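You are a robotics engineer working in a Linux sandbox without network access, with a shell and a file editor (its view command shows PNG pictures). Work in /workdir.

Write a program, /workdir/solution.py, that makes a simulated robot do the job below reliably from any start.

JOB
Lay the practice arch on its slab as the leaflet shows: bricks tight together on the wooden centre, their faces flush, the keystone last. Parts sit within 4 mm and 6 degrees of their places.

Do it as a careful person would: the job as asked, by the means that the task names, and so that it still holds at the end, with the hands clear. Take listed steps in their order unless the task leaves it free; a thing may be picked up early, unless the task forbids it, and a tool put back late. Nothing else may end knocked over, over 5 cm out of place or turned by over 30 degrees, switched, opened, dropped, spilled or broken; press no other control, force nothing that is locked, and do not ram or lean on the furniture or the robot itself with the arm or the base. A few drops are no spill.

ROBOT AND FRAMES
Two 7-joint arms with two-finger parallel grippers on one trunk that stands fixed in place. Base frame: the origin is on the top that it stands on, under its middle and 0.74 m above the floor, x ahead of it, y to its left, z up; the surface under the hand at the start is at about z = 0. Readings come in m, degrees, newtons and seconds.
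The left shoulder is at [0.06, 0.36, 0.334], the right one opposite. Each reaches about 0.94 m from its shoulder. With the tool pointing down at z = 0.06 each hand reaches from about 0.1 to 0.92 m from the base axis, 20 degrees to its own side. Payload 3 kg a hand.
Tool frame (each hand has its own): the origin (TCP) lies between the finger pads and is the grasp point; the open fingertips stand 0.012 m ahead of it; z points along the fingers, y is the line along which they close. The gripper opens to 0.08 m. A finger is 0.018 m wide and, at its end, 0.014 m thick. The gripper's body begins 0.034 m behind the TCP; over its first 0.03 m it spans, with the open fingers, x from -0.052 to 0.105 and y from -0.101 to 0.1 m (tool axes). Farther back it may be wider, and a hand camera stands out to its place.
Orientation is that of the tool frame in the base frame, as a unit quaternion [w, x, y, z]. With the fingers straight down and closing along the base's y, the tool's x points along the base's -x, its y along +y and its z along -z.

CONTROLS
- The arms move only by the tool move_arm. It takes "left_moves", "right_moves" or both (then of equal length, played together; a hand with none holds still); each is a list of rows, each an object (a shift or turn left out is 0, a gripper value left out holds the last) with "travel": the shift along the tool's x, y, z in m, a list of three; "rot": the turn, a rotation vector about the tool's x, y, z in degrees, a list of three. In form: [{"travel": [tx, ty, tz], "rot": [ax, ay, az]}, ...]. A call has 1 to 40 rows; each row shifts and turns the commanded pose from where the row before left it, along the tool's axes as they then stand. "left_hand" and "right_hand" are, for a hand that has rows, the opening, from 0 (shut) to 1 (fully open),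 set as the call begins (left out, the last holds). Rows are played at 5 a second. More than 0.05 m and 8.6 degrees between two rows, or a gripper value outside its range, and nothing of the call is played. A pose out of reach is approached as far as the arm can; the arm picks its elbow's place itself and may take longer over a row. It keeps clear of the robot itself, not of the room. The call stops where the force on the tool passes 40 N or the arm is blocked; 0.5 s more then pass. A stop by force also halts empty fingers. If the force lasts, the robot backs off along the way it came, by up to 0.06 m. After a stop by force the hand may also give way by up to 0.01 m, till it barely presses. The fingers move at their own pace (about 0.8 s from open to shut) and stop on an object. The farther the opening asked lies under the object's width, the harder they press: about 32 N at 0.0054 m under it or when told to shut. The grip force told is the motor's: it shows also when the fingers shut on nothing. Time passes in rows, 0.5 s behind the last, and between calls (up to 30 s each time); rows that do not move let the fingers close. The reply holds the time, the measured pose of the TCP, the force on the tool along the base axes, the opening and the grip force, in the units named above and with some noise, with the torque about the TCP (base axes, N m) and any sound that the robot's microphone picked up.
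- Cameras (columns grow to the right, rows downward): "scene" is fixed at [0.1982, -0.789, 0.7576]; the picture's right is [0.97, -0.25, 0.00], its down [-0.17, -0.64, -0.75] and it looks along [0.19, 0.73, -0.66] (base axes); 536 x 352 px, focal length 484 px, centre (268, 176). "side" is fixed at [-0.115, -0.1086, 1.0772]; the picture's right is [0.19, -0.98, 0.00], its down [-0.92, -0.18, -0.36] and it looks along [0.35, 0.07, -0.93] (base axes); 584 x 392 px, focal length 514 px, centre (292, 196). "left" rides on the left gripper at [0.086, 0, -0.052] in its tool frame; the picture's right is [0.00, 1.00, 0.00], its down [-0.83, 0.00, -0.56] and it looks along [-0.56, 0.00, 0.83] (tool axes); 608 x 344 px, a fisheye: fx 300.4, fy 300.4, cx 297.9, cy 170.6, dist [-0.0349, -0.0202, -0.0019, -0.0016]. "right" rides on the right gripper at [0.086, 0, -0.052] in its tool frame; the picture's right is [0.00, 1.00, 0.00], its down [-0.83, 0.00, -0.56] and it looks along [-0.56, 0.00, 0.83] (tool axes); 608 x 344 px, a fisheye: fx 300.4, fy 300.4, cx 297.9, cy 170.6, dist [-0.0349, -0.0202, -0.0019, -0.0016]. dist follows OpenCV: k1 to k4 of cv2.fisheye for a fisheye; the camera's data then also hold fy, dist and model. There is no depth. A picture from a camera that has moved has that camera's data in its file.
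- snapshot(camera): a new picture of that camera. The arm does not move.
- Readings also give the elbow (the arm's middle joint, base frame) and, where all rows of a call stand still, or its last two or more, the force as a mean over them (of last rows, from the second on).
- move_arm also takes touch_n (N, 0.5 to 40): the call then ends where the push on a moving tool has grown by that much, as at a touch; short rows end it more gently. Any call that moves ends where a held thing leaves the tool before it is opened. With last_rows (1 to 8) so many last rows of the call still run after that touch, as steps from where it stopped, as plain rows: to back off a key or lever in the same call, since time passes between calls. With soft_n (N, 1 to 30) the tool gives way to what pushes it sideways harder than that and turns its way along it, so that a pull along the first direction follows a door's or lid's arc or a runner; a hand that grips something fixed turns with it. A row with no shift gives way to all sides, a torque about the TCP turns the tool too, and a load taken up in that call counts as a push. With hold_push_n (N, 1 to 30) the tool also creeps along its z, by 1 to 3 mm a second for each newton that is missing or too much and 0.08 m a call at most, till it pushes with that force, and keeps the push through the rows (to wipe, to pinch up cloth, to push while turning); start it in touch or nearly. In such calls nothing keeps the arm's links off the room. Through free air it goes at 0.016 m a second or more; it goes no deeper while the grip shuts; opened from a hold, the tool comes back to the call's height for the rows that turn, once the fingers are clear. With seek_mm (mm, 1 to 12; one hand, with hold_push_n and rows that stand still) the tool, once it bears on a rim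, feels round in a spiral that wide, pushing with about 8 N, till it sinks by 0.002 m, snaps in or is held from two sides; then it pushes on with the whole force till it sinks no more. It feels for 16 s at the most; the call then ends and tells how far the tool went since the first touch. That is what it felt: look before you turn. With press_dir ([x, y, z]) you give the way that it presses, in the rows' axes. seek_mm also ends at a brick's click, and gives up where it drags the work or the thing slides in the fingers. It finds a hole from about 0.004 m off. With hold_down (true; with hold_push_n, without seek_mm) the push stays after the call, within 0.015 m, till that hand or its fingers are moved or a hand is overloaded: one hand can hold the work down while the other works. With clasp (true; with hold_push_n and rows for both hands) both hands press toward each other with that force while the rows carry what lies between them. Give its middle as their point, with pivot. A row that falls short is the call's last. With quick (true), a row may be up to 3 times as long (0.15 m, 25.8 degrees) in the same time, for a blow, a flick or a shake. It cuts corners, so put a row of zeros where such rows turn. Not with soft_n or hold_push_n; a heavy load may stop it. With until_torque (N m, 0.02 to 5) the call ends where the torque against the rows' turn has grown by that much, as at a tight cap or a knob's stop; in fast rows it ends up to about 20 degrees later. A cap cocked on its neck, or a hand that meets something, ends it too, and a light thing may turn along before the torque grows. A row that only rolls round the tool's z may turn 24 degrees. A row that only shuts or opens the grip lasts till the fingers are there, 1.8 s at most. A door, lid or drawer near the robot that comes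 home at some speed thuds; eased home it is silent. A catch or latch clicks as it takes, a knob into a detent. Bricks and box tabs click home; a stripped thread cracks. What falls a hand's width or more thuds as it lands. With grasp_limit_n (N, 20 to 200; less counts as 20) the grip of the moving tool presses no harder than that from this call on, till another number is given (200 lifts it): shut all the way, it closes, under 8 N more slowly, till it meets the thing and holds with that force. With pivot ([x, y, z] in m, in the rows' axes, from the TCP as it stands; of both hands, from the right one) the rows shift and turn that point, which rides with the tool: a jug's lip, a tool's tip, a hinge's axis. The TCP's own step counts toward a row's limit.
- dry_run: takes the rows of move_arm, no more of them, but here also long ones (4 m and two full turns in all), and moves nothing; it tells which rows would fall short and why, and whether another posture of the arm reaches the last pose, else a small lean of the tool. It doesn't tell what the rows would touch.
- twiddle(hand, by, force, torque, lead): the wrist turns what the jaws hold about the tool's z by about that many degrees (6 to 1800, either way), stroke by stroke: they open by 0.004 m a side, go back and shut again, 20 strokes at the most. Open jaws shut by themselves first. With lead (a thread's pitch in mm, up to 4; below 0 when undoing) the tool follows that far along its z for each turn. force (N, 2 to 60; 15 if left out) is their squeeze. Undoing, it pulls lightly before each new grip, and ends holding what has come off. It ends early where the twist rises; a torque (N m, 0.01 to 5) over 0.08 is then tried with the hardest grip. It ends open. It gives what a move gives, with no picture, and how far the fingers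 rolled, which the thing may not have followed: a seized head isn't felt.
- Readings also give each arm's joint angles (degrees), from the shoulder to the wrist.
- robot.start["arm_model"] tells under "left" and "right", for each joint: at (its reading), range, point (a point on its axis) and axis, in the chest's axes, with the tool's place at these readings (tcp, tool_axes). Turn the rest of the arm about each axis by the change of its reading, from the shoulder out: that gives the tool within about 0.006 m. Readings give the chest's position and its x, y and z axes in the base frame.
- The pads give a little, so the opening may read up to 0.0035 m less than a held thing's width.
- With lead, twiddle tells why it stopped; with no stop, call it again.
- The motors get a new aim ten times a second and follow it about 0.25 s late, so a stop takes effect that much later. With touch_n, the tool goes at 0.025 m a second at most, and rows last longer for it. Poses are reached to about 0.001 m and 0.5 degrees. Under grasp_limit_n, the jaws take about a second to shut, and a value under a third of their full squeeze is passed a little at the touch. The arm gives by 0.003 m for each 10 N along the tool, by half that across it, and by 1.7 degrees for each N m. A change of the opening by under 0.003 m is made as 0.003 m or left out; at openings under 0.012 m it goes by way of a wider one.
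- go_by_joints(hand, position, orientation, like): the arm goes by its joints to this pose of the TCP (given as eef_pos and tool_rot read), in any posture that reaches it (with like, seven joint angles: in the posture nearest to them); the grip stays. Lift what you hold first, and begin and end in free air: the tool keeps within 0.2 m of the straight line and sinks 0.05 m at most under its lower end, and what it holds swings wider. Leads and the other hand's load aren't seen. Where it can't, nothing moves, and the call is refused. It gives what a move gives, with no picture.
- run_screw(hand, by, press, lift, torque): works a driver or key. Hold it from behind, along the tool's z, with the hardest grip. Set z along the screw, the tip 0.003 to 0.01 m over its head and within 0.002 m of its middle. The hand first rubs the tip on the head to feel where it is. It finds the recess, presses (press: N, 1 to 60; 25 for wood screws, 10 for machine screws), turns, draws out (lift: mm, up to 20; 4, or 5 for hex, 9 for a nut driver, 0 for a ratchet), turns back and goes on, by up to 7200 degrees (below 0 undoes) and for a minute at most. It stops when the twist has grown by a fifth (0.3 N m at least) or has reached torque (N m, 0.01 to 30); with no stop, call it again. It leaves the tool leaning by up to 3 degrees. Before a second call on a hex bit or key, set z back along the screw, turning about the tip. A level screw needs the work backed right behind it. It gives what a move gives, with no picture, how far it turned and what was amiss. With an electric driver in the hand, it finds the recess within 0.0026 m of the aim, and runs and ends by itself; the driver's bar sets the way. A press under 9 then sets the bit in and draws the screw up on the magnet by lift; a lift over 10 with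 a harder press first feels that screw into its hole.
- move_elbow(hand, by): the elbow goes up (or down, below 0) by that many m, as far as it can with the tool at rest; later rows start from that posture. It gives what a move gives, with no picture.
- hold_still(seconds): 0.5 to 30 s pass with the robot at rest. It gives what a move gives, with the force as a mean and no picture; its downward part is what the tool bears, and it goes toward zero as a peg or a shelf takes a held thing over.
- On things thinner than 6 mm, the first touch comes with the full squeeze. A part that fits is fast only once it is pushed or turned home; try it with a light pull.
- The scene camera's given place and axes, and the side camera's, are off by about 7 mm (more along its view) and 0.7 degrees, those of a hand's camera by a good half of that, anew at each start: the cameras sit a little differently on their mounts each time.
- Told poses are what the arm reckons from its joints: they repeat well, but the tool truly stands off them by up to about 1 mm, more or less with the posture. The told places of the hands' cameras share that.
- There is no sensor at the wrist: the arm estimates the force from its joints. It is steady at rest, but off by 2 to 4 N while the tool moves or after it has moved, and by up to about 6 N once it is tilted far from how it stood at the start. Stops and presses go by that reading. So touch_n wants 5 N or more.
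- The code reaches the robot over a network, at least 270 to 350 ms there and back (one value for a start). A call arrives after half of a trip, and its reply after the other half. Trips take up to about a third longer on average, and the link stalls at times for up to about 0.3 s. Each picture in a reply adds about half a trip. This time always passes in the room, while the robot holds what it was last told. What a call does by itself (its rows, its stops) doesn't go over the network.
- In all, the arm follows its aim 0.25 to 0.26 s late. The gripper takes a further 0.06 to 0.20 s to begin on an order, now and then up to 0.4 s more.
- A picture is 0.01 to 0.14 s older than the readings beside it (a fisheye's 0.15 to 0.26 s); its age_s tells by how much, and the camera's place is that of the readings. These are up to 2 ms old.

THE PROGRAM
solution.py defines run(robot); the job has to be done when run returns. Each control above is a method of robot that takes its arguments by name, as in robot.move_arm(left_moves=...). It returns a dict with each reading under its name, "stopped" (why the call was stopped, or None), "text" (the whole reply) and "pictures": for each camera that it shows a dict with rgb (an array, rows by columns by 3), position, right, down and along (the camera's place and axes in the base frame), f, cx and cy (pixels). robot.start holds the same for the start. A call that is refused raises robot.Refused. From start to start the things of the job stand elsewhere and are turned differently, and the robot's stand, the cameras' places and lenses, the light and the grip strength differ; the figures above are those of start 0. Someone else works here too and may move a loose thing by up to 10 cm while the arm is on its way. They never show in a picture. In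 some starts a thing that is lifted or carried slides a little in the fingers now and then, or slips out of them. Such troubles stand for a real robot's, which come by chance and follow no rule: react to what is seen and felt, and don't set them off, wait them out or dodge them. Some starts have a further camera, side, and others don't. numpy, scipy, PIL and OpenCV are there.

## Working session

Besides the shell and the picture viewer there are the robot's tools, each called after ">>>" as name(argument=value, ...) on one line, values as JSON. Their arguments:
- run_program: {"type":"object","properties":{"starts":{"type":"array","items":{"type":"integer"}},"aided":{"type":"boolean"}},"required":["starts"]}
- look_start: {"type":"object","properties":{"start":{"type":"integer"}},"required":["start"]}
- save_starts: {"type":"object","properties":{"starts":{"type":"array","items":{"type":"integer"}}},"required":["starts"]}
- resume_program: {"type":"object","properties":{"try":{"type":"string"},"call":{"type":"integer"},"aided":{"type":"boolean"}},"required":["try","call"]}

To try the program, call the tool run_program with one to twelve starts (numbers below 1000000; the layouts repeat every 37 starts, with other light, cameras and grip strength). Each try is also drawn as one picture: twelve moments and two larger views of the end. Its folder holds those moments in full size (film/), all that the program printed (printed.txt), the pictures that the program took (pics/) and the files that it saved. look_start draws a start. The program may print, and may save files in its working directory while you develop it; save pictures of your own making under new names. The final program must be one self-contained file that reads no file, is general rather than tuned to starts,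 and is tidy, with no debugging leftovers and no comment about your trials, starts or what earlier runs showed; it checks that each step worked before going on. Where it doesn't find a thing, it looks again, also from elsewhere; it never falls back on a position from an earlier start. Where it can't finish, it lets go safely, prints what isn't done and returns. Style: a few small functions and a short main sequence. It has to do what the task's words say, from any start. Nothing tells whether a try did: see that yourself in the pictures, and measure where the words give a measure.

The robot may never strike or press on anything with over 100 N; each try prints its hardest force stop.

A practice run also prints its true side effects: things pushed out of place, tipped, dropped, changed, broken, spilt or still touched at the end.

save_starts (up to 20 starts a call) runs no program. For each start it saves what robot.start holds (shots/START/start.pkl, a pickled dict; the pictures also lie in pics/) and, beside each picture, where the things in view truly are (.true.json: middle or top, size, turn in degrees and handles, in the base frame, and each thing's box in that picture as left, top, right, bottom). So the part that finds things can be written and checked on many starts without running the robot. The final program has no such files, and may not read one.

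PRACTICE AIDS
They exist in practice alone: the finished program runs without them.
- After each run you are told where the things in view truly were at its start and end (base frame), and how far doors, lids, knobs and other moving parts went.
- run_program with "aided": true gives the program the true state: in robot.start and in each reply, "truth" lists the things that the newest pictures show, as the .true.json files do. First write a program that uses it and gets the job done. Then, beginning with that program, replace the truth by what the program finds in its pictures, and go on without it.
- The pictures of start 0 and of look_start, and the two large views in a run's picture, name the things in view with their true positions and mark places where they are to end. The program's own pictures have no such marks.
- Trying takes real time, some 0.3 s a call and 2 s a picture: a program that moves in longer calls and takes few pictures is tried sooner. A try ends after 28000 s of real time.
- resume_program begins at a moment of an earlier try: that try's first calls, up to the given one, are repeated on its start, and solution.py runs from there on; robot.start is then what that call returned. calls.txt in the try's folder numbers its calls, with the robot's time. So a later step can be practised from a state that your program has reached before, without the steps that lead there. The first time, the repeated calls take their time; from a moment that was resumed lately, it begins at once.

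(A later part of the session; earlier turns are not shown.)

```bash
cd /workdir && ls && wc -l src/* && cat src/a_geometry.py
```

```text
base_explore.py
build.sh
built.py
cal18.pkl
cases.pkl
cases.py
dev.py
exp.txt
exp2.txt
exp3.txt
exp4.txt
exp5.txt
handfit.py
k2.py
kin.py
laid.pkl
laid2.pkl
lay.py
lg.sh
meas.npy
meas.py
mkstock.py
montage.py
o1.txt
o2.txt
pics
raw.sh
runs
shots
solution.py
src
src_v1
src_v2
src_v3
src_v4
src_v5
start0
stocks.pkl
sub.py
survey_old.py
t1.py
t10.py
t11.py
t12.py
t13.py
t14.py
t15.py
t16.py
t17.py
t18.py
t19.py
t2.py
t20.py
t21.py
t22.py
t23.py
t24.py
t25.py
t26.py
t27.py
t28.py
t29.py
t3.py
t30.py
t31.py
t32.py
t33.py
t34.py
t4.py
t5.py
t6.py
t7.py
t8.py
t9.py
truthlib.py
v
  251 src/a_geometry.py
  309 src/b_vision.py
  265 src/c_arm.py
  245 src/d_plan.py
  403 src/e_job.py
  135 src/zz_debug.txt
 1608 total
"""Lays the practice arch on its slab: centre, piers, skewbacks, bricks in pairs, keystone.

Things are modelled as convex solids and located by fitting their edges to pictures from the
hand cameras. Lengths are in metres, angles in degrees, poses are 4 x 4 matrices.
"""
import functools
import heapq
import itertools
from collections import Counter, namedtuple

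import cv2
import numpy as np
from numpy.linalg import inv, norm
from scipy.linalg import block_diag
from scipy.ndimage import maximum_filter
from scipy.spatial import ConvexHull
from scipy.spatial.transform import Rotation

MM = 0.001


# ---------------------------------------------------------------- poses and shapes

def frame(x=0.0, y=0.0, z=0.0, yaw=0.0, pitch=0.0, roll=0.0):
    pose = np.eye(4)
    pose[:3, :3] = Rotation.from_euler("ZYX", [yaw, pitch, roll], degrees=True).as_matrix()
    pose[:3, 3] = x, y, z
    return pose


def apply(pose, points):
    return points @ pose[:3, :3].T + pose[:3, 3]


def nudged(pose, step):
    """The pose after a shift and a turn (radians), both along its own axes."""
    change = frame(*step[:3])
    change[:3, :3] = Rotation.from_rotvec(step[3:]).as_matrix()
    return pose @ change


def step_to(pose, other):
    """The step with which nudged() leads from one pose to the other."""
    change = inv(pose) @ other
    return np.r_[change[:3, 3], Rotation.from_matrix(change[:3, :3]).as_rotvec()]


def apart(pose, other):
    """Distance and angle between two poses."""
    step = step_to(pose, other)
    return norm(step[:3]), np.degrees(norm(step[3:]))


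def alike(pose, other, angle=14):
    return norm(pose[:3, 3] - other[:3, 3]) < 0.03 and (pose[:3, :3] * other[:3, :3]).sum() > 1 + 2 * np.cos(np.radians(angle))


def unit(vectors):
    return vectors / (norm(vectors, axis=-1, keepdims=True) + 1e-12)


def prism(outline, y0, y1):
    return np.array([(x, y, z) for y in (y0, y1) for x, z in outline]) * MM


def block(x0, x1, y0, y1, z0, z1):
    return prism([(x0, z0), (x1, z0), (x1, z1), (x0, z1)], y0, y1)


def ring(x, radius, z, count=16):
    angle = np.arange(count) * 2 * np.pi / count
    return np.c_[x + radius * np.cos(angle), radius * np.sin(angle), np.full(count, z)] * MM


class Shape:
    """Convex solids with points along their edges, each with its direction and two face normals."""

    def __init__(self, solids, rims=(), spacing=3 * MM):
        self.corners, self.planes, edges = np.vstack(solids), [], []
        for corners in solids:
            hull = ConvexHull(corners)
            self.planes.append(np.unique(hull.equations.round(7), axis=0))
            for i, k in np.ndindex(hull.neighbors.shape):
                j = hull.neighbors[i, k]
                first, second = hull.equations[[i, j], :3]
                if j > i and first @ second < 1 - 1e-6:
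                    edges.append((*corners[np.delete(hull.simplices[i], k)], first, second))
        for rim, normal in rims:
            edges += [(a, b, normal, normal) for a, b in zip(rim, np.roll(rim, 1, 0))]
        samples = []
        for a, b, first, second in edges:
            count = max(1, round(norm(b - a) / spacing))
            samples += [(a + (b - a) * (i + 0.5) / count, unit(b - a), first, second) for i in range(count)]
        self.points, self.along, self.first, self.second = np.array(samples).transpose(1, 0, 2)
        bend = (self.first * self.second).sum(1)
        self.rim = bend > 1 - 1e-9
        self.rounded = (bend > 0.9) & ~self.rim
        self.groove = (bend > 0.95) & ~self.rim  # shows only from close by
        self.probes = np.vstack([self.points, self.corners, *(corners.mean(0) for corners in solids)])
        self.middle = (self.corners.min(0) + self.corners.max(0)) / 2
        self.radius = norm(self.corners - self.middle, axis=1).max()

    def distance(self, points):
        """A lower bound of the distance to the nearest of the points; negative if one is inside."""
        points = points[norm(points - self.middle, axis=1) < self.radius + 0.03]
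        return min((points @ p[:, :3].T + p[:, 3]).max(1).min(initial=0.03) for p in self.planes)

    def hides(self, points, eye):
        hidden = np.zeros(len(points), bool)
        for planes in self.planes:
            rate = (eye - points) @ planes[:, :3].T + 1e-15
            reach = -(points @ planes[:, :3].T + planes[:, 3] + 0.4 * MM) / rate
            hidden |= np.where(rate < 0, reach, 0).max(1, initial=0) < np.where(rate > 0, reach, 1).min(1, initial=1)
        return hidden


def brick_shape(outline, hole=False):
    top = max(z for _, z in outline)
    rims = [(ring(19, 6, top), (0, 0, 1)), (ring(19, 6, 0), (0, 0, -1))] if hole else []
    return Shape([prism(outline, -22.85, 22.85)], rims)


def slab_shape():
    solids = [block(-171.8, 171.8, -54.6, 54.6, 0, 26.4)]
    for s in (1, -1):
        solids += [block(s * 161.2, s * 166.4, -19.5, 19.5, 26.4, 82.5), block(-59.8, 59.8, s * 26.6, s * 30.6, 26.4, 32.8),
                   np.vstack([ring(s * 140, 5.1, 26.4), ring(s * 140, 5.1, 85.3), ring(s * 140, 3.4, 89.2)])]
    return Shape(solids, spacing=4 * MM)


@functools.cache
def finger_shape(width_mm):
    outlines = [(0, 12), (14, 12), (16, -8), (0, -8)], [(0, -8), (16, -8), (27, -26), (27, -36), (0, -36)]
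    return Shape([np.array([(x, s * (width_mm / 2 + y), z) for x in (-10.5, 10.5) for y, z in outline]) * MM
                  for s in (1, -1) for outline in outlines])


HAND = Shape([
    prism([(-19, -34), (19, -34), (32, -90), (32, -112), (-32, -112), (-32, -90)], -102, 102),
    block(-52, -20, -18, 18, -85, -45),
    prism([(78, -43), (108, -43), (108, -78), (25, -110), (25, -90)], -13, 13),
    block(-40, 40, 0, 90, -150, -110),
    np.vstack([ring(0, 47, -100, 10), ring(0, 47, -260, 10)]),
], spacing=5 * MM)
CAMERA = frame(0.086, 0, -0.052, pitch=-34) @ frame(yaw=90)
DOWN = frame(pitch=180)

WEDGE = 90 / 7
CROWN = [(115.8 * np.sin(a), 115.8 * np.cos(a) - 48) for a in np.radians(WEDGE * np.arange(-2.5, 3))]
SHAPES = {
    "slab": slab_shape(),
    "leaflet": Shape([prism([(-96, 4), (53, 266), (54, 265), (-95, 3)], -210, 210)], spacing=8 * MM),
    "stand": Shape([prism([(-98, 0), (53, 267), (100, 0)], -211, 211)], spacing=8 * MM),
    "wall": Shape([block(110, 300, -1200, 1200, 0, 1000)], spacing=1),
    "pillar": Shape([np.vstack([ring(0, 72, 0, 12), ring(0, 72, 400, 12)])], spacing=0.04),
    "centre": brick_shape([(-80.15, 0), (80.15, 0), (-80.15, 35.1), (80.15, 35.1)] + CROWN),
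    "pier": brick_shape([(-38.8, 0), (38.8, 0), (38.8, 34), (-38.8, 34)], hole=True),
    "skewback": brick_shape([(-38.6, 0), (38.6, 0), (38.6, 38.5), (0, 38.5)], hole=True),
    "brick": brick_shape([(-12.8, 0), (12.8, 0), (19.05, 55), (-19.05, 55)]),
    "keystone": brick_shape([(-12.8, 0), (12.8, 0), (20.85, 71), (-20.85, 71)]),
}
TWINS = {  # the turns after which a thing looks the same
    **dict.fromkeys(("slab", "centre", "brick", "keystone"), [frame(), frame(yaw=180)]),
    "pier": [frame(), frame(z=0.034, roll=180)], "skewback": [frame()], "leaflet": [frame()],
}
PINNED, VOUSSOIRS = ("pier", "skewback"), ("brick", "keystone")
HUES = {  # log(red / green), log(green / blue)
    "slab": (0.04, 0.07), "leaflet": (0.04, 0.08), "centre": (0.28, 0.38), "pier": (0.2, 0.21),
    "skewback": (0.18, 0.33), "brick": (0.65, 0.32), "keystone": (0.04, 0.08),
}


def lying(kind, pitch, roll):
    """The pose of a part that is tipped that way and lies on the table over the origin."""
    pose = frame(pitch=pitch, roll=roll)
    corners = apply(pose, SHAPES[kind].corners)
    return frame(*-(corners.min(0) + corners.max(0))[:2] / 2, -corners[:, 2].min()) @ pose


RESTS = {kind: [lying(kind, *tip) for tip in [(0, 0), *tips]] for kind, tips in {  # ever farther from upright
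    "slab": [], "centre": [(90, 0), (180, 0), (0, 90)], "pier": [(90, 0), (-90, 0), (0, 90)],
    "skewback": [(90, 0), (180, 0), (0, 90), (0, -90), (-135, 0)],
    "brick": [(83.5, 0), (0, 90), (180, 0)], "keystone": [(83.5, 0), (0, 90), (180, 0)],
}.items()}
RESTS["leaflet"] = [np.eye(4)]

BED = frame(z=0.0268)
PLACES = {  # (kind, number counted from the middle) -> pose in the slab's frame
    ("centre", 0): BED,
    **{(kind, side): BED @ frame(yaw=90 - 90 * side) @ frame(0.121, 0, z)
       for kind, z in (("pier", 0), ("skewback", 0.034)) for side in (1, -1)},
    **{("brick" if number else "keystone", number): BED @ frame(z=-0.048, pitch=number * WEDGE) @ frame(z=0.1152)
       for number in (3, -3, 2, -2, 1, -1, 0)},
}
STEPS = [list(step) for _, step in itertools.groupby(PLACES, lambda place: (place[0], abs(place[1])))]


class Thing:
    def __init__(self, kind, pose, place=None):
        self.kind, self.shape, self.pose, self.place = kind, SHAPES[kind], pose, place
        self.riders = []  # what has been laid on it
        self.askew, self.lays = False, 0

    @property
    def middle(self):
        return apply(self.pose, self.shape.middle)

    @property
    def loose(self):
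        return self.kind in ("centre", *PINNED, *VOUSSOIRS) and not self.place

    @property
    def rest(self):
        """Which of its rests it has; one past the last if it does not lie flat on the table."""
        for number, rest in enumerate(RESTS[self.kind]):
            for pose in self.pose @ TWINS[self.kind]:
                if pose[2, :3] @ rest[2, :3] > 0.997 and abs(apply(pose, self.shape.corners)[:, 2].min()) < 4 * MM:
                    return number
        return len(RESTS[self.kind])

    def move_to(self, pose):
        for rider in self.riders:
            rider.pose = pose @ inv(self.pose) @ rider.pose
        self.pose = pose

    def off(self, pose):
        """How far its middle is from where it would be at that pose, and by what angle it is turned."""
        return norm(apply(pose, self.shape.middle) - self.middle), apart(pose, self.pose)[1]


def clearance(shape, pose, things):
    """How near a shape at that pose comes to the things, up to 3 cm; negative if they overlap."""
    gaps = [0.03]
    for thing in things:
        if norm(apply(pose, shape.middle) - thing.middle) < shape.radius + thing.shape.radius + 0.03:
            into = inv(thing.pose) @ pose
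            gaps.append(thing.shape.distance(apply(into, shape.probes)))
            gaps.append(shape.distance(apply(inv(into), thing.shape.probes)))
    return min(gaps)


def distances(things, points, within):
    """For each point a lower bound of its distance to the things, which is close if it is within the given length."""
    least = np.full(points.shape[:-1], np.inf)
    for thing in things:
        bound = norm(points - thing.middle, axis=-1) - thing.shape.radius
        near = bound < within
        local = apply(inv(thing.pose), points[near])
        bound[near] = np.maximum(bound[near], np.min([(local @ p[:, :3].T + p[:, 3]).max(1) for p in thing.shape.planes], 0))
        least = np.minimum(least, bound)
    return least
```

```bash
cd /workdir && cat src/b_vision.py
```

```text
# ---------------------------------------------------------------- seeing

class View:
    """One picture of a hand camera. The mount is that camera's correction, shared by its views."""

    def __init__(self, picture, mount, width):
        self.lens, self.mount, self.carried = picture, mount, {}
        self.told = frame(*picture["position"])
        self.told[:3, :3] = Rotation.from_matrix(np.c_[picture["right"], picture["down"], picture["along"]]).as_matrix()
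        self.image = cv2.GaussianBlur(picture["rgb"].astype(np.float32), (0, 0), 0.6)
        self.tool, self.fingers = self.told @ inv(CAMERA), finger_shape(round(width / MM))

    @property
    def pose(self):
        return nudged(self.told, self.mount)

    def project(self, points):
        """Pixels of the points, and which of them lie in the picture."""
        local = apply(inv(self.pose), points)
        angle = np.arctan2(norm(local[..., :2], axis=-1), local[..., 2])
        bent = angle * np.polyval([*self.lens["dist"][::-1], 1], np.minimum(angle, 1.2) ** 2)
        pixels = unit(local[..., :2]) * (self.lens["f"] * bent)[..., None] + (self.lens["cx"], self.lens["cy"])
        inside = (angle < 0.98) & ((pixels > 4) & (pixels < np.array(self.image.shape[1::-1]) - 5)).all(-1)
        return pixels, inside

    def sample(self, pixels):
        return cv2.remap(self.image, pixels.astype(np.float32), None, cv2.INTER_CUBIC, borderMode=cv2.BORDER_REPLICATE)

    def beside(self, thing, scene):
        """The other things, with the hand's load as it was when the picture was taken."""
        return [self.carried.get(other, other) for other in scene if other is not thing]

    def open_to(self, points, things):
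        """Which of the points neither the fingers nor the things hide."""
        eye, hidden = self.pose[:3, 3], np.zeros(len(points), bool)
        rays = unit(points - eye)
        for shape, pose in [(self.fingers, self.tool)] + [(t.shape, t.pose) for t in things]:
            near = norm(np.cross(apply(pose, shape.middle) - eye, rays), axis=1) < shape.radius
            if near.any():
                back = inv(pose)
                hidden[near] |= shape.hides(apply(back, points[near]), apply(back, eye))
        return ~hidden


Edges = namedtuple("Edges", "points slope offset weight worth crosswise")


def find_edges(view, thing, scene, reach):
    """Looks within reach pixels of the thing's visible edges for edges in the picture."""
    shape, eye = thing.shape, view.pose[:3, 3]
    sight = unit(apply(inv(thing.pose), eye) - shape.points)
    low, high = np.sort([(shape.first * sight).sum(1), (shape.second * sight).sum(1)], axis=0)
    points = apply(thing.pose, shape.points)
    pixels, shown = view.project(points)
    smooth = shape.rounded & ~(shape.groove & (norm(points - eye, axis=1) < 0.2))
    shown &= np.where(smooth, low * high < 0, (high > 0.1) & ((low < 0) | (low > 0.1)))
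    shown &= (points[:, 2] > 2 * MM) | (thing.kind != "slab")
    shown[shown] = view.open_to(points[shown], [thing, *view.beside(thing, scene)])
    if not shown.any():
        return Edges(np.zeros((0, 3)), np.zeros((0, 3)), *np.zeros((4, 0)))
    points, pixels = points[shown], pixels[shown]
    rates = (view.project(points[:, None] + np.eye(3) * 1e-5)[0] - pixels[:, None]) / 1e-5
    along = unit(np.einsum("nk,nki->ni", shape.along[shown] @ thing.pose[:3, :3].T, rates))
    across = along[:, ::-1] * (1, -1)
    steps = np.arange(-reach - 1, reach + 1.01, 0.25)
    line = pixels[:, None] + across[:, None] * steps[:, None]
    before, middle, after = (view.sample(line + k * along[:, None]) for k in (-1.2, 0, 1.2))
    profile = (before + middle + after) / 3
    contrast = norm(profile[:, 4:] - profile[:, :-4], axis=2)
    lengthwise = norm(after - before, axis=2)[:, 3:-3] / 2.4
    left, here, right, steps = contrast[:, :-2], contrast[:, 1:-1], contrast[:, 2:], steps[3:-3]
    strength = (here - 2 * lengthwise) / (0.05 * profile[:, 3:-3].mean(2) + 4)
    strength = np.clip(strength, 0, 2) * ((here > left) & (here >= right))
    best = np.arange(len(points)), (strength * np.exp(-1.5 * (steps / reach) ** 2)).argmax(1)
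    peak = 0.125 * (left - right)[best] / np.minimum((left - 2 * here + right)[best], -1e-6)
    worth = np.where(shape.rim[shown], 4, np.where(points[:, 2] < 2 * MM, 0.5, 1))
    return Edges(points, np.einsum("ni,nki->nk", across, rates), steps[best[1]] + np.clip(peak, -0.2, 0.2),
                 worth * np.minimum(strength[best], 1), worth, abs(shape.along[shown, 1]) > 0.7)


def pull(edges, pose):
    """How the edges move across themselves in the picture as the pose is nudged."""
    slope = edges.slope @ pose[:3, :3]
    return np.c_[slope, np.cross(apply(inv(pose), edges.points), slope)]


def leeway(axes, shifts, turns):
    """A way to let things move in a fit: by so many mm along and degrees about the given axes."""
    def steps(thing):
        own = thing.pose[:3, :3].T @ axes[:3, :3]
        ways = block_diag(own * shifts * MM, own * np.radians(turns))
        ways[:3, 3:] = np.cross(thing.shape.middle, ways[3:, 3:], axisb=0, axisc=0)
        return ways
    return steps


ON_TABLE, ANYHOW = leeway(np.eye(4), (20, 20, 0), (0, 0, 15)), leeway(np.eye(4), (8, 8, 8), (10, 10, 10))


def fit(things, views, scene=(), reaches=(8, 5, 3, 2, 1.5), ways=ON_TABLE, mounts=()):
    """Moves the things, and the cameras on the mounts given, till their edges meet those seen."""
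    count, scene = len(things) + len(mounts), {*scene, *things}
    moves = [ways(thing) for thing in things] + [np.diag([0.005] * 3 + [0.007] * 3)] * len(mounts)
    total = np.zeros(6 * count)
    for reach in reaches:
        rows, found = [], []
        for view, (i, thing) in itertools.product(views, enumerate(things)):
            for part in [thing, *thing.riders]:
                edges = find_edges(view, part, scene, reach)
                row = np.zeros((len(edges.points), count, 6))
                row[:, i] = pull(edges, thing.pose) @ moves[i]
                for j, mount in enumerate(mounts, len(things)):
                    if mount is view.mount:
                        row[:, j] = -pull(edges, view.pose) @ moves[j]
                rows.append(row.reshape(-1, 6 * count))
                found.append((edges.offset, edges.weight * (1 if part is thing else 0.3)))
        rows, (offsets, weights), step = np.vstack(rows), np.hstack(found), np.zeros(6 * count)
        for softness in (2, 1, 0.5, 0.25, 0.2, 0.2):
            weighted = rows.T * weights / (1 + ((offsets - rows @ step) / (softness * reach)) ** 2)
            step = np.linalg.solve(weighted @ rows + np.eye(6 * count) * reach, weighted @ offsets - total)
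        total += step
        steps = [move @ part for move, part in zip(moves, step.reshape(-1, 6))]
        for thing, change in zip(things, steps):
            thing.move_to(nudged(thing.pose, change))
        for mount, change in zip(mounts, steps[len(things):]):
            mount += change


def agreement(thing, views, scene=(), blur=1.0):
    """The share of the thing's visible edges that the pictures bear out, and how much edge is visible.

    Edges that run one way can't make up for a lack of those that run the other way.
    """
    found, total = np.zeros(2), np.zeros(2)
    for view in views:
        edges = find_edges(view, thing, scene, 2 * blur)
        groups = np.array([edges.crosswise, 1 - edges.crosswise])
        found += groups @ (edges.weight * np.exp(-0.5 * (edges.offset / blur) ** 2))
        total += groups @ edges.worth
    agreement.parts = found / (total + 3), total
    return min(found.sum() / (total.sum() + 10), 1.6 * min((found + 3) / (total + 6))), total.sum()


def measure(thing, views, scene, ways, starts=(), least=0.4):
    """Fits the thing anew, also from shifted starts; tells whether it is about where it was thought to be."""
    before, results = thing.pose, []
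    for start in [np.eye(4), *starts]:
        thing.move_to(start @ before)
        fit([thing], views, scene, (12, 8, 5, 3, 2, 1.5), ways)
        rating = agreement(thing, views, scene)[0] - 0.05 * bool(results)
        results.append((rating, thing.pose))
        if rating > 0.62:
            break
    rating, pose = max(results, key=lambda result: result[0])
    thing.move_to(pose)
    note("refit", thing, before, rating, len(results), views, scene)
    thing.move_to(pose if rating > least else before)
    return rating > least


class EdgeMap:
    """Edges of several views laid over each other on level planes, where only true ones coincide."""

    def __init__(self, views, low, high, cell=3 * MM):
        self.views, self.bounds, self.cell, self.planes = views, (low, high), cell, {}
        self.grid = np.stack(np.meshgrid(*(np.arange(a, b, cell) for a, b in zip(low, high)), indexing="ij"), -1)

    def plane(self, level):
        """Edge directions at that height, with doubled angles so that opposite gradients add up."""
        if level not in self.planes:
            points = np.dstack([self.grid, np.full(self.grid.shape[:2], level * self.cell)])
            edges, cover = 0, 0.7
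            for view in self.views:
                pixels, inside = view.project(points)
                inside[inside] = view.open_to(points[inside], view.carried.values())
                inside = cv2.erode(inside.astype(np.float32), np.ones((3, 3)))
                inside *= np.clip(0.45 / norm(points - view.pose[:3, 3], axis=2), 0, 1) ** 4
                image = np.log(np.maximum(view.sample(pixels), 0) + 12)
                image = 3 * image - 2 * image.mean(2, keepdims=True)
                rise = ((cv2.Sobel(image, -1, 0, 1) + 1j * cv2.Sobel(image, -1, 1, 0)) ** 2).sum(2)
                edges, cover = edges + inside * rise / (abs(rise) + 0.8), cover + inside
            self.planes[level] = (edges / cover).astype(np.complex64)
        return self.planes[level]

    def search(self, kind, rest):
        """Poses for a thing of that kind that rests in that way, the likeliest first."""
        shape, size = SHAPES[kind], self.grid.shape[:2]
        points, along = apply(rest, shape.points), shape.along @ rest[:3, :3].T
        upper = np.flatnonzero(upper_edges(shape, rest) & ((abs(along[:, 2]) < 0.3) | (kind == "leaflet")))
        upper = upper[::max(1, len(upper) // 50)]
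        levels = np.round(points[upper, 2] / self.cell).astype(int)
        pad = int(2 * shape.radius / self.cell)
        planes = {level: np.pad(self.plane(level), pad) for level in set(levels)}
        sweep = 180 if len(TWINS[kind]) > 1 and (rest @ TWINS[kind][1])[2, :3] @ rest[2, :3] > 0.99 else 360
        span = 30 if kind == "leaflet" else sweep / 2  # a leaflet faces the robot
        peaks = []
        for yaw in np.arange(-span, span, min(10, np.degrees(1.5 * self.cell / shape.radius))):
            turn = frame(yaw=yaw)
            shifts = np.round(apply(turn, points[upper])[:, :2] / self.cell).astype(int) + pad
            score = sum(planes[level][i:i + size[0], j:j + size[1]] * phase
                        for level, (i, j), phase in zip(levels, shifts, phases_of(along[upper], turn))).real / len(upper)
            tops = (score == maximum_filter(score, 7)) & (score > 0.12)
            peaks += [(s, *place, yaw) for s, place in zip(score[tops], self.grid[tops])]
        tried = np.zeros((0, 3))
        for _, x, y, yaw in sorted(peaks, reverse=True)[:1500]:
            turned = abs((tried[:, 2] - yaw + sweep / 2) % sweep - sweep / 2)
            if not ((norm(tried[:, :2] - (x, y), axis=1) < 4 * self.cell) & (turned < 25)).any():
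                tried = np.vstack([tried, (x, y, yaw)])
                yield Thing(kind, frame(x, y, 0, yaw) @ rest)

    def search_leaning(self, kind, scene):
        """Poses for a thing of that kind that lies on or against other things in any way, the likeliest first."""
        shape, cell, pad = SHAPES[kind], self.cell, int(SHAPES[kind].radius / self.cell) + 1
        cells = np.argwhere(np.ones((*self.grid.shape[:2], int(0.16 / cell))))
        spots = np.c_[self.grid[cells[:, 0], cells[:, 1]], cells[:, 2] * cell]
        gaps = distances(scene, spots, shape.radius)
        keep = (gaps > 0.009) & (gaps < shape.radius) & (spots[:, 2] > 0.012)
        errors = np.array([norm(hues_at(spots[keep], view, view.beside(None, scene)) - HUES[kind], axis=1) for view in self.views])
        keep[keep] = (errors < 0.25).sum(0) > 1 + 4 * (errors >= 0.25).sum(0)
        volume = np.pad(np.dstack([self.plane(level) for level in range(cells[-1, 2] + pad)]), pad)
        strides, spots, peaks, tried = np.array(volume.strides) // volume.itemsize, spots[keep], [], []
        starts = (cells[keep] + pad) @ strides
        for pose in TUMBLES @ frame(*-shape.middle):
            upper = np.flatnonzero(upper_edges(shape, pose) & (abs(shape.along @ pose[2, :3]) < 0.8))
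            upper = upper[::max(1, len(upper) // 36)]
            shifts = np.round(apply(pose, shape.points[upper]) / cell).astype(int) @ strides
            score = (volume.take(starts[:, None] + shifts) @ phases_of(shape.along[upper], pose)).real / (len(upper) + 1)
            score *= spots[:, 2] + apply(pose, shape.corners)[:, 2].min() > -cell
            peaks += [(score[best], frame(*spots[best]) @ pose) for best in np.argsort(-score)[:3]]
        for _, pose in sorted(peaks, key=lambda peak: -peak[0]):
            thing = Thing(kind, pose)
            known = (thing.off(twin) for other in tried if norm(other.middle - thing.middle) < 2.1 * cell for twin in other.pose @ TWINS[kind])
            if all(angle > 20 for _, angle in known) and abs(clearance(shape, pose, scene)) < 2 * cell:
                tried.append(Thing(kind, pose))
                yield thing


TUMBLES = np.array([frame(yaw=yaw, roll=np.degrees(np.arccos(0.99 - turn / 50))) @ frame(yaw=137.5 * turn)  # evenly spread
                    for turn in range(100) for yaw in range(0, 360, 15)])


def phases_of(directions, pose):
    """The factors that make an edge map real and positive where its edges run in these directions."""
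    return -(unit(directions @ pose[:2, :3].T) @ (1, -1j)).astype(np.complex64) ** 2


def upper_edges(shape, pose):
    return (np.maximum(shape.first @ pose[2, :3], shape.second @ pose[2, :3]) > 0.45) & ~shape.rounded


def hues_at(points, view, things):
    """The hues that the view shows at the points; NaN where they are hidden."""
    pixels, shown = view.project(points)
    shown[shown] = view.open_to(points[shown], things)
    columns, rows = np.where(shown[:, None], pixels, 0).round().astype(int).T
    return np.where(shown[:, None], -np.diff(np.log(view.image[rows, columns] + 5)), np.nan)


def hue_error(thing, views, scene=()):
    """How far the thing's upper side is from showing the hue of its kind."""
    points = thing.shape.points[upper_edges(thing.shape, thing.pose)][::3]
    points = apply(thing.pose, 0.8 * points + 0.2 * thing.shape.middle)
    hues = np.vstack([hues_at(points, view, view.beside(thing, scene)) for view in views])
    return norm(np.nanmedian(hues, axis=0) - HUES[thing.kind]) if np.isfinite(hues[:, 0]).sum() > 5 else 1


def hue_votes(thing, points, views, scene):
    """For each point, how many views show the thing's hue there and how many another.

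    A view has no say where something of a like hue lies behind the point.
    """
    errors = []
    for view in views:
        others = view.beside(thing, scene)
        alike_in_hue = [t for t in others if t.kind in HUES and norm(np.subtract(HUES[t.kind], HUES[thing.kind])) < 0.3]
        telling = view.open_to(points + 0.15 * unit(points - view.pose[:3, 3]), alike_in_hue)
        errors.append(np.where(telling, norm(hues_at(points, view, others) - HUES[thing.kind], axis=1), np.nan))
    return (np.array(errors) < 0.25).sum(0), (np.array(errors) >= 0.25).sum(0)


def hue_share(thing, views, scene):
    """About what share of the thing shows the hue of its kind; a third if the views can't tell."""
    points = apply(thing.pose, 0.7 * thing.shape.points[::2] + 0.3 * thing.shape.middle)
    pro, contra = (votes.sum() for votes in hue_votes(thing, points, views, scene))
    return (pro + 5) / (pro + contra + 15)


def detect(wanted, edge_map, scene, tipped=False, least=0.45, reaches=(5, 3, 2, 1.5), blur=0.8):
    """Finds as many as it can of the wanted kinds (a list, with repeats) beside the known scene."""
    views, rated, found, wanted = edge_map.views, [], [], list(wanted)
    for kind in dict.fromkeys(wanted):
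        searches = [(edge_map.search(kind, rest), 8, reaches, ON_TABLE, 0) for rest in RESTS[kind][:None if tipped else 1]]
        if tipped:
            coarse = EdgeMap(views, *edge_map.bounds, cell=SHAPES[kind].radius / 9)
            searches.append((coarse.search_leaning(kind, scene), 150, (8, *reaches), ANYHOW, 0.05))
        for things, count, steps, ways, handicap in searches:
            fresh = (t for t in things if clearance(t.shape, t.pose, scene) > -6 * MM and hue_error(t, views, scene) < 0.25)
            for thing in itertools.islice(fresh, count + 3 * wanted.count(kind)):
                fit([thing], views, scene, steps, ways)
                rated.append((agreement(thing, views, scene, blur)[0] - 0.5 * hue_error(thing, views, scene) - handicap, thing))
    for rating, thing in sorted(rated, key=lambda entry: -entry[0]):
        free = clearance(thing.shape, thing.pose, [t for t in scene + found if t.kind != "stand"]) > -3 * MM
        if rating > least and thing.kind in wanted and free and all(norm(t.middle - thing.middle) > 0.02 for t in found):
            wanted.remove(thing.kind)
            found.append(thing)
    detect.rated = rated
    return found
```

```bash
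cd /workdir && cat src/c_arm.py
```

```text
# ---------------------------------------------------------------- the arms' build

LINKS = [  # each joint's place in the link before it, and the number of its axis
    ((0, 0, 0), 2), ((0, 0, 0), 1), ((0, 0, 0.316), 2), ((0.0825, 0, 0), 1), ((-0.0825, 0, 0.384), 2), ((0, 0, 0), 1),
    ((-0.088, 0, 0.207), 2),
]
BALLS = np.array([  # link, x, y, z and radius, in mm, of the balls that make up an arm
    (0, 0, 0, -290, 80), (0, 0, 0, -230, 70), (0, 0, 0, -170, 62), (0, 0, -10, -110, 60), (0, 0, -45, -55, 56), (0, 0, -72, 0, 58),
    (1, 0, 0, 0, 56), (1, 0, 72, 0, 58), (1, 0, 45, 55, 56), (1, 0, 10, 120, 60), (1, 0, 0, 190, 60),
    (2, 0, 0, -70, 60), (2, 82, 55, 0, 58), (3, 0, -55, 0, 58), (3, -82, 0, 90, 60),
    (4, 0, 0, -225, 58), (4, 0, 50, -175, 50), (4, 0, 85, -110, 36), (4, 0, 85, -55, 42), (4, 0, 75, 0, 56),
    (5, 0, 0, 0, 55), (5, -88, 20, 0, 56), (5, -88, 0, 60, 48),
    (6, 0, 0, -115, 47), (6, 0, 58, -130, 32), (6, 0, 72, -85, 34), (6, 0, -72, -85, 34), (6, 0, 82, -52, 21), (6, 0, -82, -52, 21),
    (6, 90, 0, -60, 22), (6, 0, 38, -10, 18), (6, 0, -38, -10, 18),
])
RADII, BASE, FOREARM, LOWER_ARM, OUTER_ARM = BALLS[:, 4] * MM, slice(0, 11), slice(12, 23), slice(15, None), slice(11, None)
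FROM_OWN, FROM_OTHER, FROM_TRUNK = RADII + MM * np.array([  # the balls, with the berth that the robot gives them
    [31, 36, 39] + [6] * 29, [31, 36, 39] + [40] * 29, [12] * 15 + [34] * 17])
SWINGS = np.radians([0, 8, -8, 18, -18, 30, -30, 45, -45, 60, -60])[:, None]  # of the wrist round the tool
STOPS = np.array([(-135, -55, -162, 38, -162, -22, -207), (135, 97, 162, 173, 162, 177, 117)])
SLACK = (30, 25, 30, 14, 40, 40, 30)  # how far from its stops a joint is at ease
PARKED = np.array([45, -25, -60, 120, -20, 85, -45])


def dot(a, b):
    return (a * b).sum(-1, keepdims=True)


def tightness(gap, easy):
    """A cost that rises from 0 at an easy gap to 8 at none, and steeply from there on."""
    share = np.maximum(0, 1 - gap / easy)
    return 8 * share ** 2 + 1000 * np.maximum(0, share - 1)


def gap_between(centres, radii, others, other_radii):
    """The least gap between two sets of balls."""
    squares = dot(centres, centres) + (dot(others, others) - 2 * others @ centres.swapaxes(-1, -2)).swapaxes(-1, -2)
    return (np.sqrt(abs(squares)) - radii[:, None] - other_radii).min((-2, -1))


def gap_to(things, centres, radii):
    """A lower bound of the gap between a set of balls and the things or the table."""
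    return (np.minimum(centres[..., 2], distances(things, centres, radii + 0.06)) - radii).min(-1)


class Linkage:
    """An arm's kinematics. Its methods take whole arrays of postures (joint readings) or of tool poses."""

    def __init__(self, side):
        self.side, self.shoulder = side, np.array([0.06, 0.36 * side, 0.334])
        self.signs = np.array([-side if axis == 2 else 1 for _, axis in LINKS])

    def neighbour(self):
        """The balls of the other arm, which is parked while this one moves."""
        return Linkage(-self.side).balls(PARKED)

    def chain(self, postures):
        """The frames of the seven links; the last is the tool's."""
        frames = [frame(*self.shoulder)]
        for (offset, axis), angle in zip(LINKS, np.moveaxis(np.radians(postures * self.signs), -1, 0)):
            link, i, j = np.zeros((*angle.shape, 4, 4)) + frame(*offset), (axis + 1) % 3, (axis + 2) % 3
            link[..., i, i] = link[..., j, j] = np.cos(angle)
            link[..., j, i], link[..., i, j] = np.sin(angle), -np.sin(angle)
            frames.append(frames[-1] @ link)
        return np.stack(frames[1:], -3)

    def balls(self, postures):
        frames = self.chain(postures)[..., :3, :]
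        spots = (np.c_[BALLS[:, 1:4] * MM, np.ones(len(BALLS))][BALLS[:, 0] == link] for link in range(7))
        return np.concatenate([spot @ frames[..., link, :, :].swapaxes(-1, -2) for link, spot in enumerate(spots)], -2)

    @np.errstate(invalid="ignore", divide="ignore")
    def postures(self, poses):
        """For each pose an elbow-up posture for each of the SWINGS; NaN where there is none."""
        x, y, z, place = np.moveaxis(poses[..., None, :3, :], -1, 0)
        hub = place - self.shoulder - 0.207 * z
        back = unit(dot(hub, z) * z - hub)
        back = np.cos(SWINGS) * back + np.sin(SWINGS) * np.cross(z, back)
        reach, line = norm(hub + 0.088 * back, axis=-1, keepdims=True), unit(hub + 0.088 * back)
        (upper, lower), kinks = np.hypot(0.0825, [0.316, 0.384]), np.arctan2(0.0825, [0.316, 0.384])
        elbow = np.arccos((reach ** 2 - upper ** 2 - lower ** 2) / (2 * upper * lower)) + kinks.sum()
        slant = np.arccos((reach ** 2 + lower ** 2 - upper ** 2) / (2 * reach * lower)) + kinks[1]
        bend = np.arctan2(-dot(line, back), dot(line, z)) - np.arccos(np.cos(slant) / np.hypot(dot(line, back), dot(line, z)))
        forearm = np.cos(bend) * z - np.sin(bend) * back
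        inner = unit(dot(line, forearm) * forearm - line)
        hinge, upper_arm = np.cross(forearm, inner), np.cos(elbow) * forearm - np.sin(elbow) * inner
        rise = np.cross(upper_arm, hinge)[..., 2:]
        east, north, up = np.split(upper_arm, 3, -1)
        angles = [np.arctan2(rise * north, rise * east), np.sign(rise) * np.arccos(up), np.arctan(hinge[..., 2:] / rise), elbow,
                  np.arctan2(-dot(np.cross(z, back), inner), dot(np.cross(z, back), hinge)), bend,
                  np.arctan2(-dot(back, y), dot(back, x))]
        middle = STOPS.mean(0)
        return (np.degrees(np.concatenate(angles, -1)) * self.signs - middle + 180) % 360 - 180 + middle

    def strain(self, postures, scene=()):
        """A cost for how near the joints are to their stops, the arm to the robot itself, and the forearm to things."""
        costs = tightness(np.minimum(postures - STOPS[0], STOPS[1] - postures), SLACK).sum(-1)
        possible = costs < 100
        balls = self.balls(postures[possible])
        own = gap_between(balls[:, LOWER_ARM], RADII[LOWER_ARM], balls[:, BASE], FROM_OWN[BASE])
        other = gap_between(balls[:, OUTER_ARM], RADII[OUTER_ARM], self.neighbour, FROM_OTHER)
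        trunk = (norm(balls[..., :2], axis=-1) - FROM_TRUNK).min(-1)
        room = gap_to(scene, balls[:, FOREARM], RADII[FOREARM]) - 0.008
        costs[possible] += sum(tightness(gap, 0.03) for gap in (own, other, trunk, room))
        return np.where(possible, costs + (postures[..., 4] / 90) ** 2, np.inf)

    def raised(self, posture, height):
        """A posture like that one, with the tool lifted to the height as far as the joints allow."""
        goal = self.chain(posture)[6]
        goal[2, 3] = max(goal[2, 3], height)
        for share in (0.3, 0.5, 1):
            here, *probes = self.chain(posture + np.eye(8, 7, -1))[:, 6]
            slopes = np.array([step_to(here, probe) for probe in probes]).T
            posture = np.clip(posture + share * np.linalg.lstsq(slopes, step_to(here, goal), rcond=0.01)[0], *STOPS)
        return posture

    def drawn_in(self, posture, share):
        """The posture that share of the way to one in which the hand is high up, at half reach."""
        x, y, _ = self.chain(posture)[5, :3, 3] - self.shoulder
        bearing = np.clip(-self.side * np.degrees(np.arctan2(y, x)), -70, 60)
        return posture + share * ((bearing, -10, 0, 130, 0, 60, posture[6]) - posture)


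def spaced(path, strides):
    """Postures along the path, after its first, that are at most the strides apart in each joint."""
    return np.vstack([np.linspace(a, b, int(max(abs(b - a) / strides)) + 2)[1:] for a, b in zip(path, path[1:])])


# ---------------------------------------------------------------- moving

class Trouble(Exception):
    """A step did not go as meant; the spot, if any, is where to look for what has changed."""

    def __init__(self, what, spot=None, lost=None):
        super().__init__(what)
        self.spot, self.lost = spot, lost


class Arm(Linkage):
    def __init__(self, robot, name):
        super().__init__(1 if name == "left" else -1)
        self.robot, self.name, self.other = robot, name, None
        self.mount, self.load, self.grasp = np.zeros(6), None, None
        self.unseen, self.failed = 0, []  # looks in a row that missed the load; poses from which a step failed
        self.read(robot.start)

    @property
    def parked(self):
        return abs(self.posture - PARKED).max() < 20

    def read(self, reply):
        self.pose, self.posture = frame(*reply[f"{self.name}_eef_pos"]), np.array(reply[f"{self.name}_joint angles"])
        self.pose[:3, :3] = Rotation.from_quat(np.roll(reply[f"{self.name}_tool_rot"], -1)).as_matrix()
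        self.width, self.stopped = reply[f"{self.name}_width"], reply.get("stopped")
        if self.load:
            self.load.pose = self.pose @ inv(self.grasp)
            if self.width < 0.02 or "left the" in (self.stopped or ""):
                lost, self.load = self.load, None
                raise Trouble(f"the {lost.kind} has slipped from the fingers", lost.middle, lost)

    def move(self, goal, stride=0.02, **options):
        """Goes straight to the goal; tells whether it got there."""
        distance, angle = apart(self.pose, goal)
        count, rows, here = min(40, int(max(distance / stride, angle / 8)) + 1), [], self.pose
        shift, spin = (goal - here)[:3, 3] / count, step_to(here, goal)[3:] / count
        for _ in range(count):
            step = np.r_[shift @ here[:3, :3], spin]
            rows.append({"travel": step[:3].tolist(), "rot": np.degrees(spin).tolist()})
            here = nudged(here, step)
        self.read(self.robot.move_arm(**{f"{self.name}_moves": rows}, **options))
        return not self.stopped and apart(self.pose, goal)[0] < 6 * MM

    def feel(self, goal, force=8):
        """Goes slowly to the goal, unless it touches something."""
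        return self.move(goal, stride=5 * MM, touch_n=force)

    def grip(self, width):
        still = [{"travel": [0, 0, 0]}] * 3
        self.read(self.robot.move_arm(**{f"{self.name}_moves": still, f"{self.name}_hand": min(1, width / 0.08)}))

    def look(self):
        self.read(self.robot.hold_still(seconds=0.5))
        view = View(self.robot.snapshot(camera=self.name)["pictures"][self.name], self.mount, self.width)
        self.pose = view.tool
        if self.load:
            self.load.pose = self.pose @ inv(self.grasp)
            view.carried[self.load] = Thing(self.load.kind, self.load.pose)
        return view

    def fail(self, pose, what, spot=None):
        self.failed.append(pose)
        return Trouble(what, spot)

    def has_failed(self, pose):
        return any(alike(pose, other) for other in self.failed)

    def hazard(self, postures, scene):
        """A cost for how near the arm, with its hand and load, comes to things in these postures."""
        centres, radii = self.balls(postures)[:, LOWER_ARM], RADII[LOWER_ARM]
        if self.load:
            points, tools = apply(inv(self.grasp), self.load.shape.probes[::5]), self.chain(postures)[:, 6]
            centres = np.hstack([centres, points @ tools[:, :3, :3].swapaxes(1, 2) + tools[:, None, :3, 3]])
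            radii = np.r_[radii, np.zeros(len(points))]
        bottoms = centres[..., 2] - radii
        low = tightness(bottoms.min(1), 0.14) / 4 + ((centres[..., 0] + radii > 0.54) & (bottoms < 0.29)).any(1)
        return low + tightness(gap_to([t for t in scene if t is not self.load], centres, radii) - 0.005, 0.04)

    def route(self, end, scene):
        """Postures that lead to the end one, raised and drawn in as far as is needed to pass over everything."""
        routes = []
        for height in np.arange(0.12, 0.35, 0.055):
            ups = [self.raised(posture, height) for posture in (self.posture, end)]
            for share in (0, 0.3, 0.6, 1):
                path = [self.posture, ups[0], *(self.drawn_in(up, share) for up in ups), ups[1], end]
                path = [a for a, b in zip(path, path[1:]) if a is self.posture or abs(a - b).max() > 3] + [end]
                steps = spaced(path, (3, 3, 3, 3, 6, 6, 10))
                costs = 0.2 + 0.3 * np.minimum(self.strain(steps), 60) + self.hazard(steps, scene)
                routes.append((costs.sum() + 2 * len(path), path))
        return min(routes, key=lambda route: route[0])[1]

    def travel(self, end, scene):
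        """Goes by the joints to the end posture, once the other arm is parked."""
        if end is not PARKED:
            self.other.park(scene)
        path = self.route(end, scene)
        note("route", self, path, scene)
        for posture in spaced(path, (70, 70, 70, 70, 90, 90, 360)):
            if abs(posture - self.posture).max() > 0.3:
                self.go(posture, self.chain(end)[6])

    def go(self, posture, aim):
        """Goes to the posture by the joints or, where that is refused, along the same way in straight steps."""
        pose = self.chain(posture)[6]
        place, turn = pose[:3, 3].tolist(), np.roll(Rotation.from_matrix(pose[:3, :3]).as_quat(), 1).tolist()
        try:
            self.read(self.robot.go_by_joints(hand=self.name, position=place, orientation=turn, like=posture.tolist()))
        except self.robot.Refused:
            all(self.move(self.chain(step)[6], stride=0.04) for step in spaced([self.posture, posture], 25))
        if self.stopped:
            raise self.fail(aim, f"the {self.name} arm was held up on its way", self.pose[:3, 3])
        if not alike(self.pose, pose):
            raise self.fail(aim, f"the {self.name} arm finds no way")

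    def park(self, scene):
        if not self.parked:
            self.travel(PARKED, scene)

    def easiest(self, poses, scene):
        """What it costs to pass the poses with one and the same swing, and the posture at the first of them."""
        postures = self.postures(np.array(poses))
        costs = self.strain(postures, [t for t in scene if t is not self.load]).max(0)
        return costs.min(), postures[0, costs.argmin()]

    def go_to_one(self, poses, costs, scene):
        """Goes to whichever of the poses is cheapest, with the strain and hazard counted in; tells whether one would do."""
        postures = self.postures(np.array(poses))
        costs = self.strain(postures) + np.array([c + 99 * self.has_failed(pose) for c, pose in zip(costs, poses)])[:, None]
        postures, costs = postures[costs < 30], costs[costs < 30]
        costs = costs + 3 * self.hazard(postures, scene)
        if costs.min(initial=30) < 30:
            self.travel(postures[(costs + abs(postures - self.posture).max(1) / 150).argmin()], scene)
        return costs.min(initial=30) < 30
```

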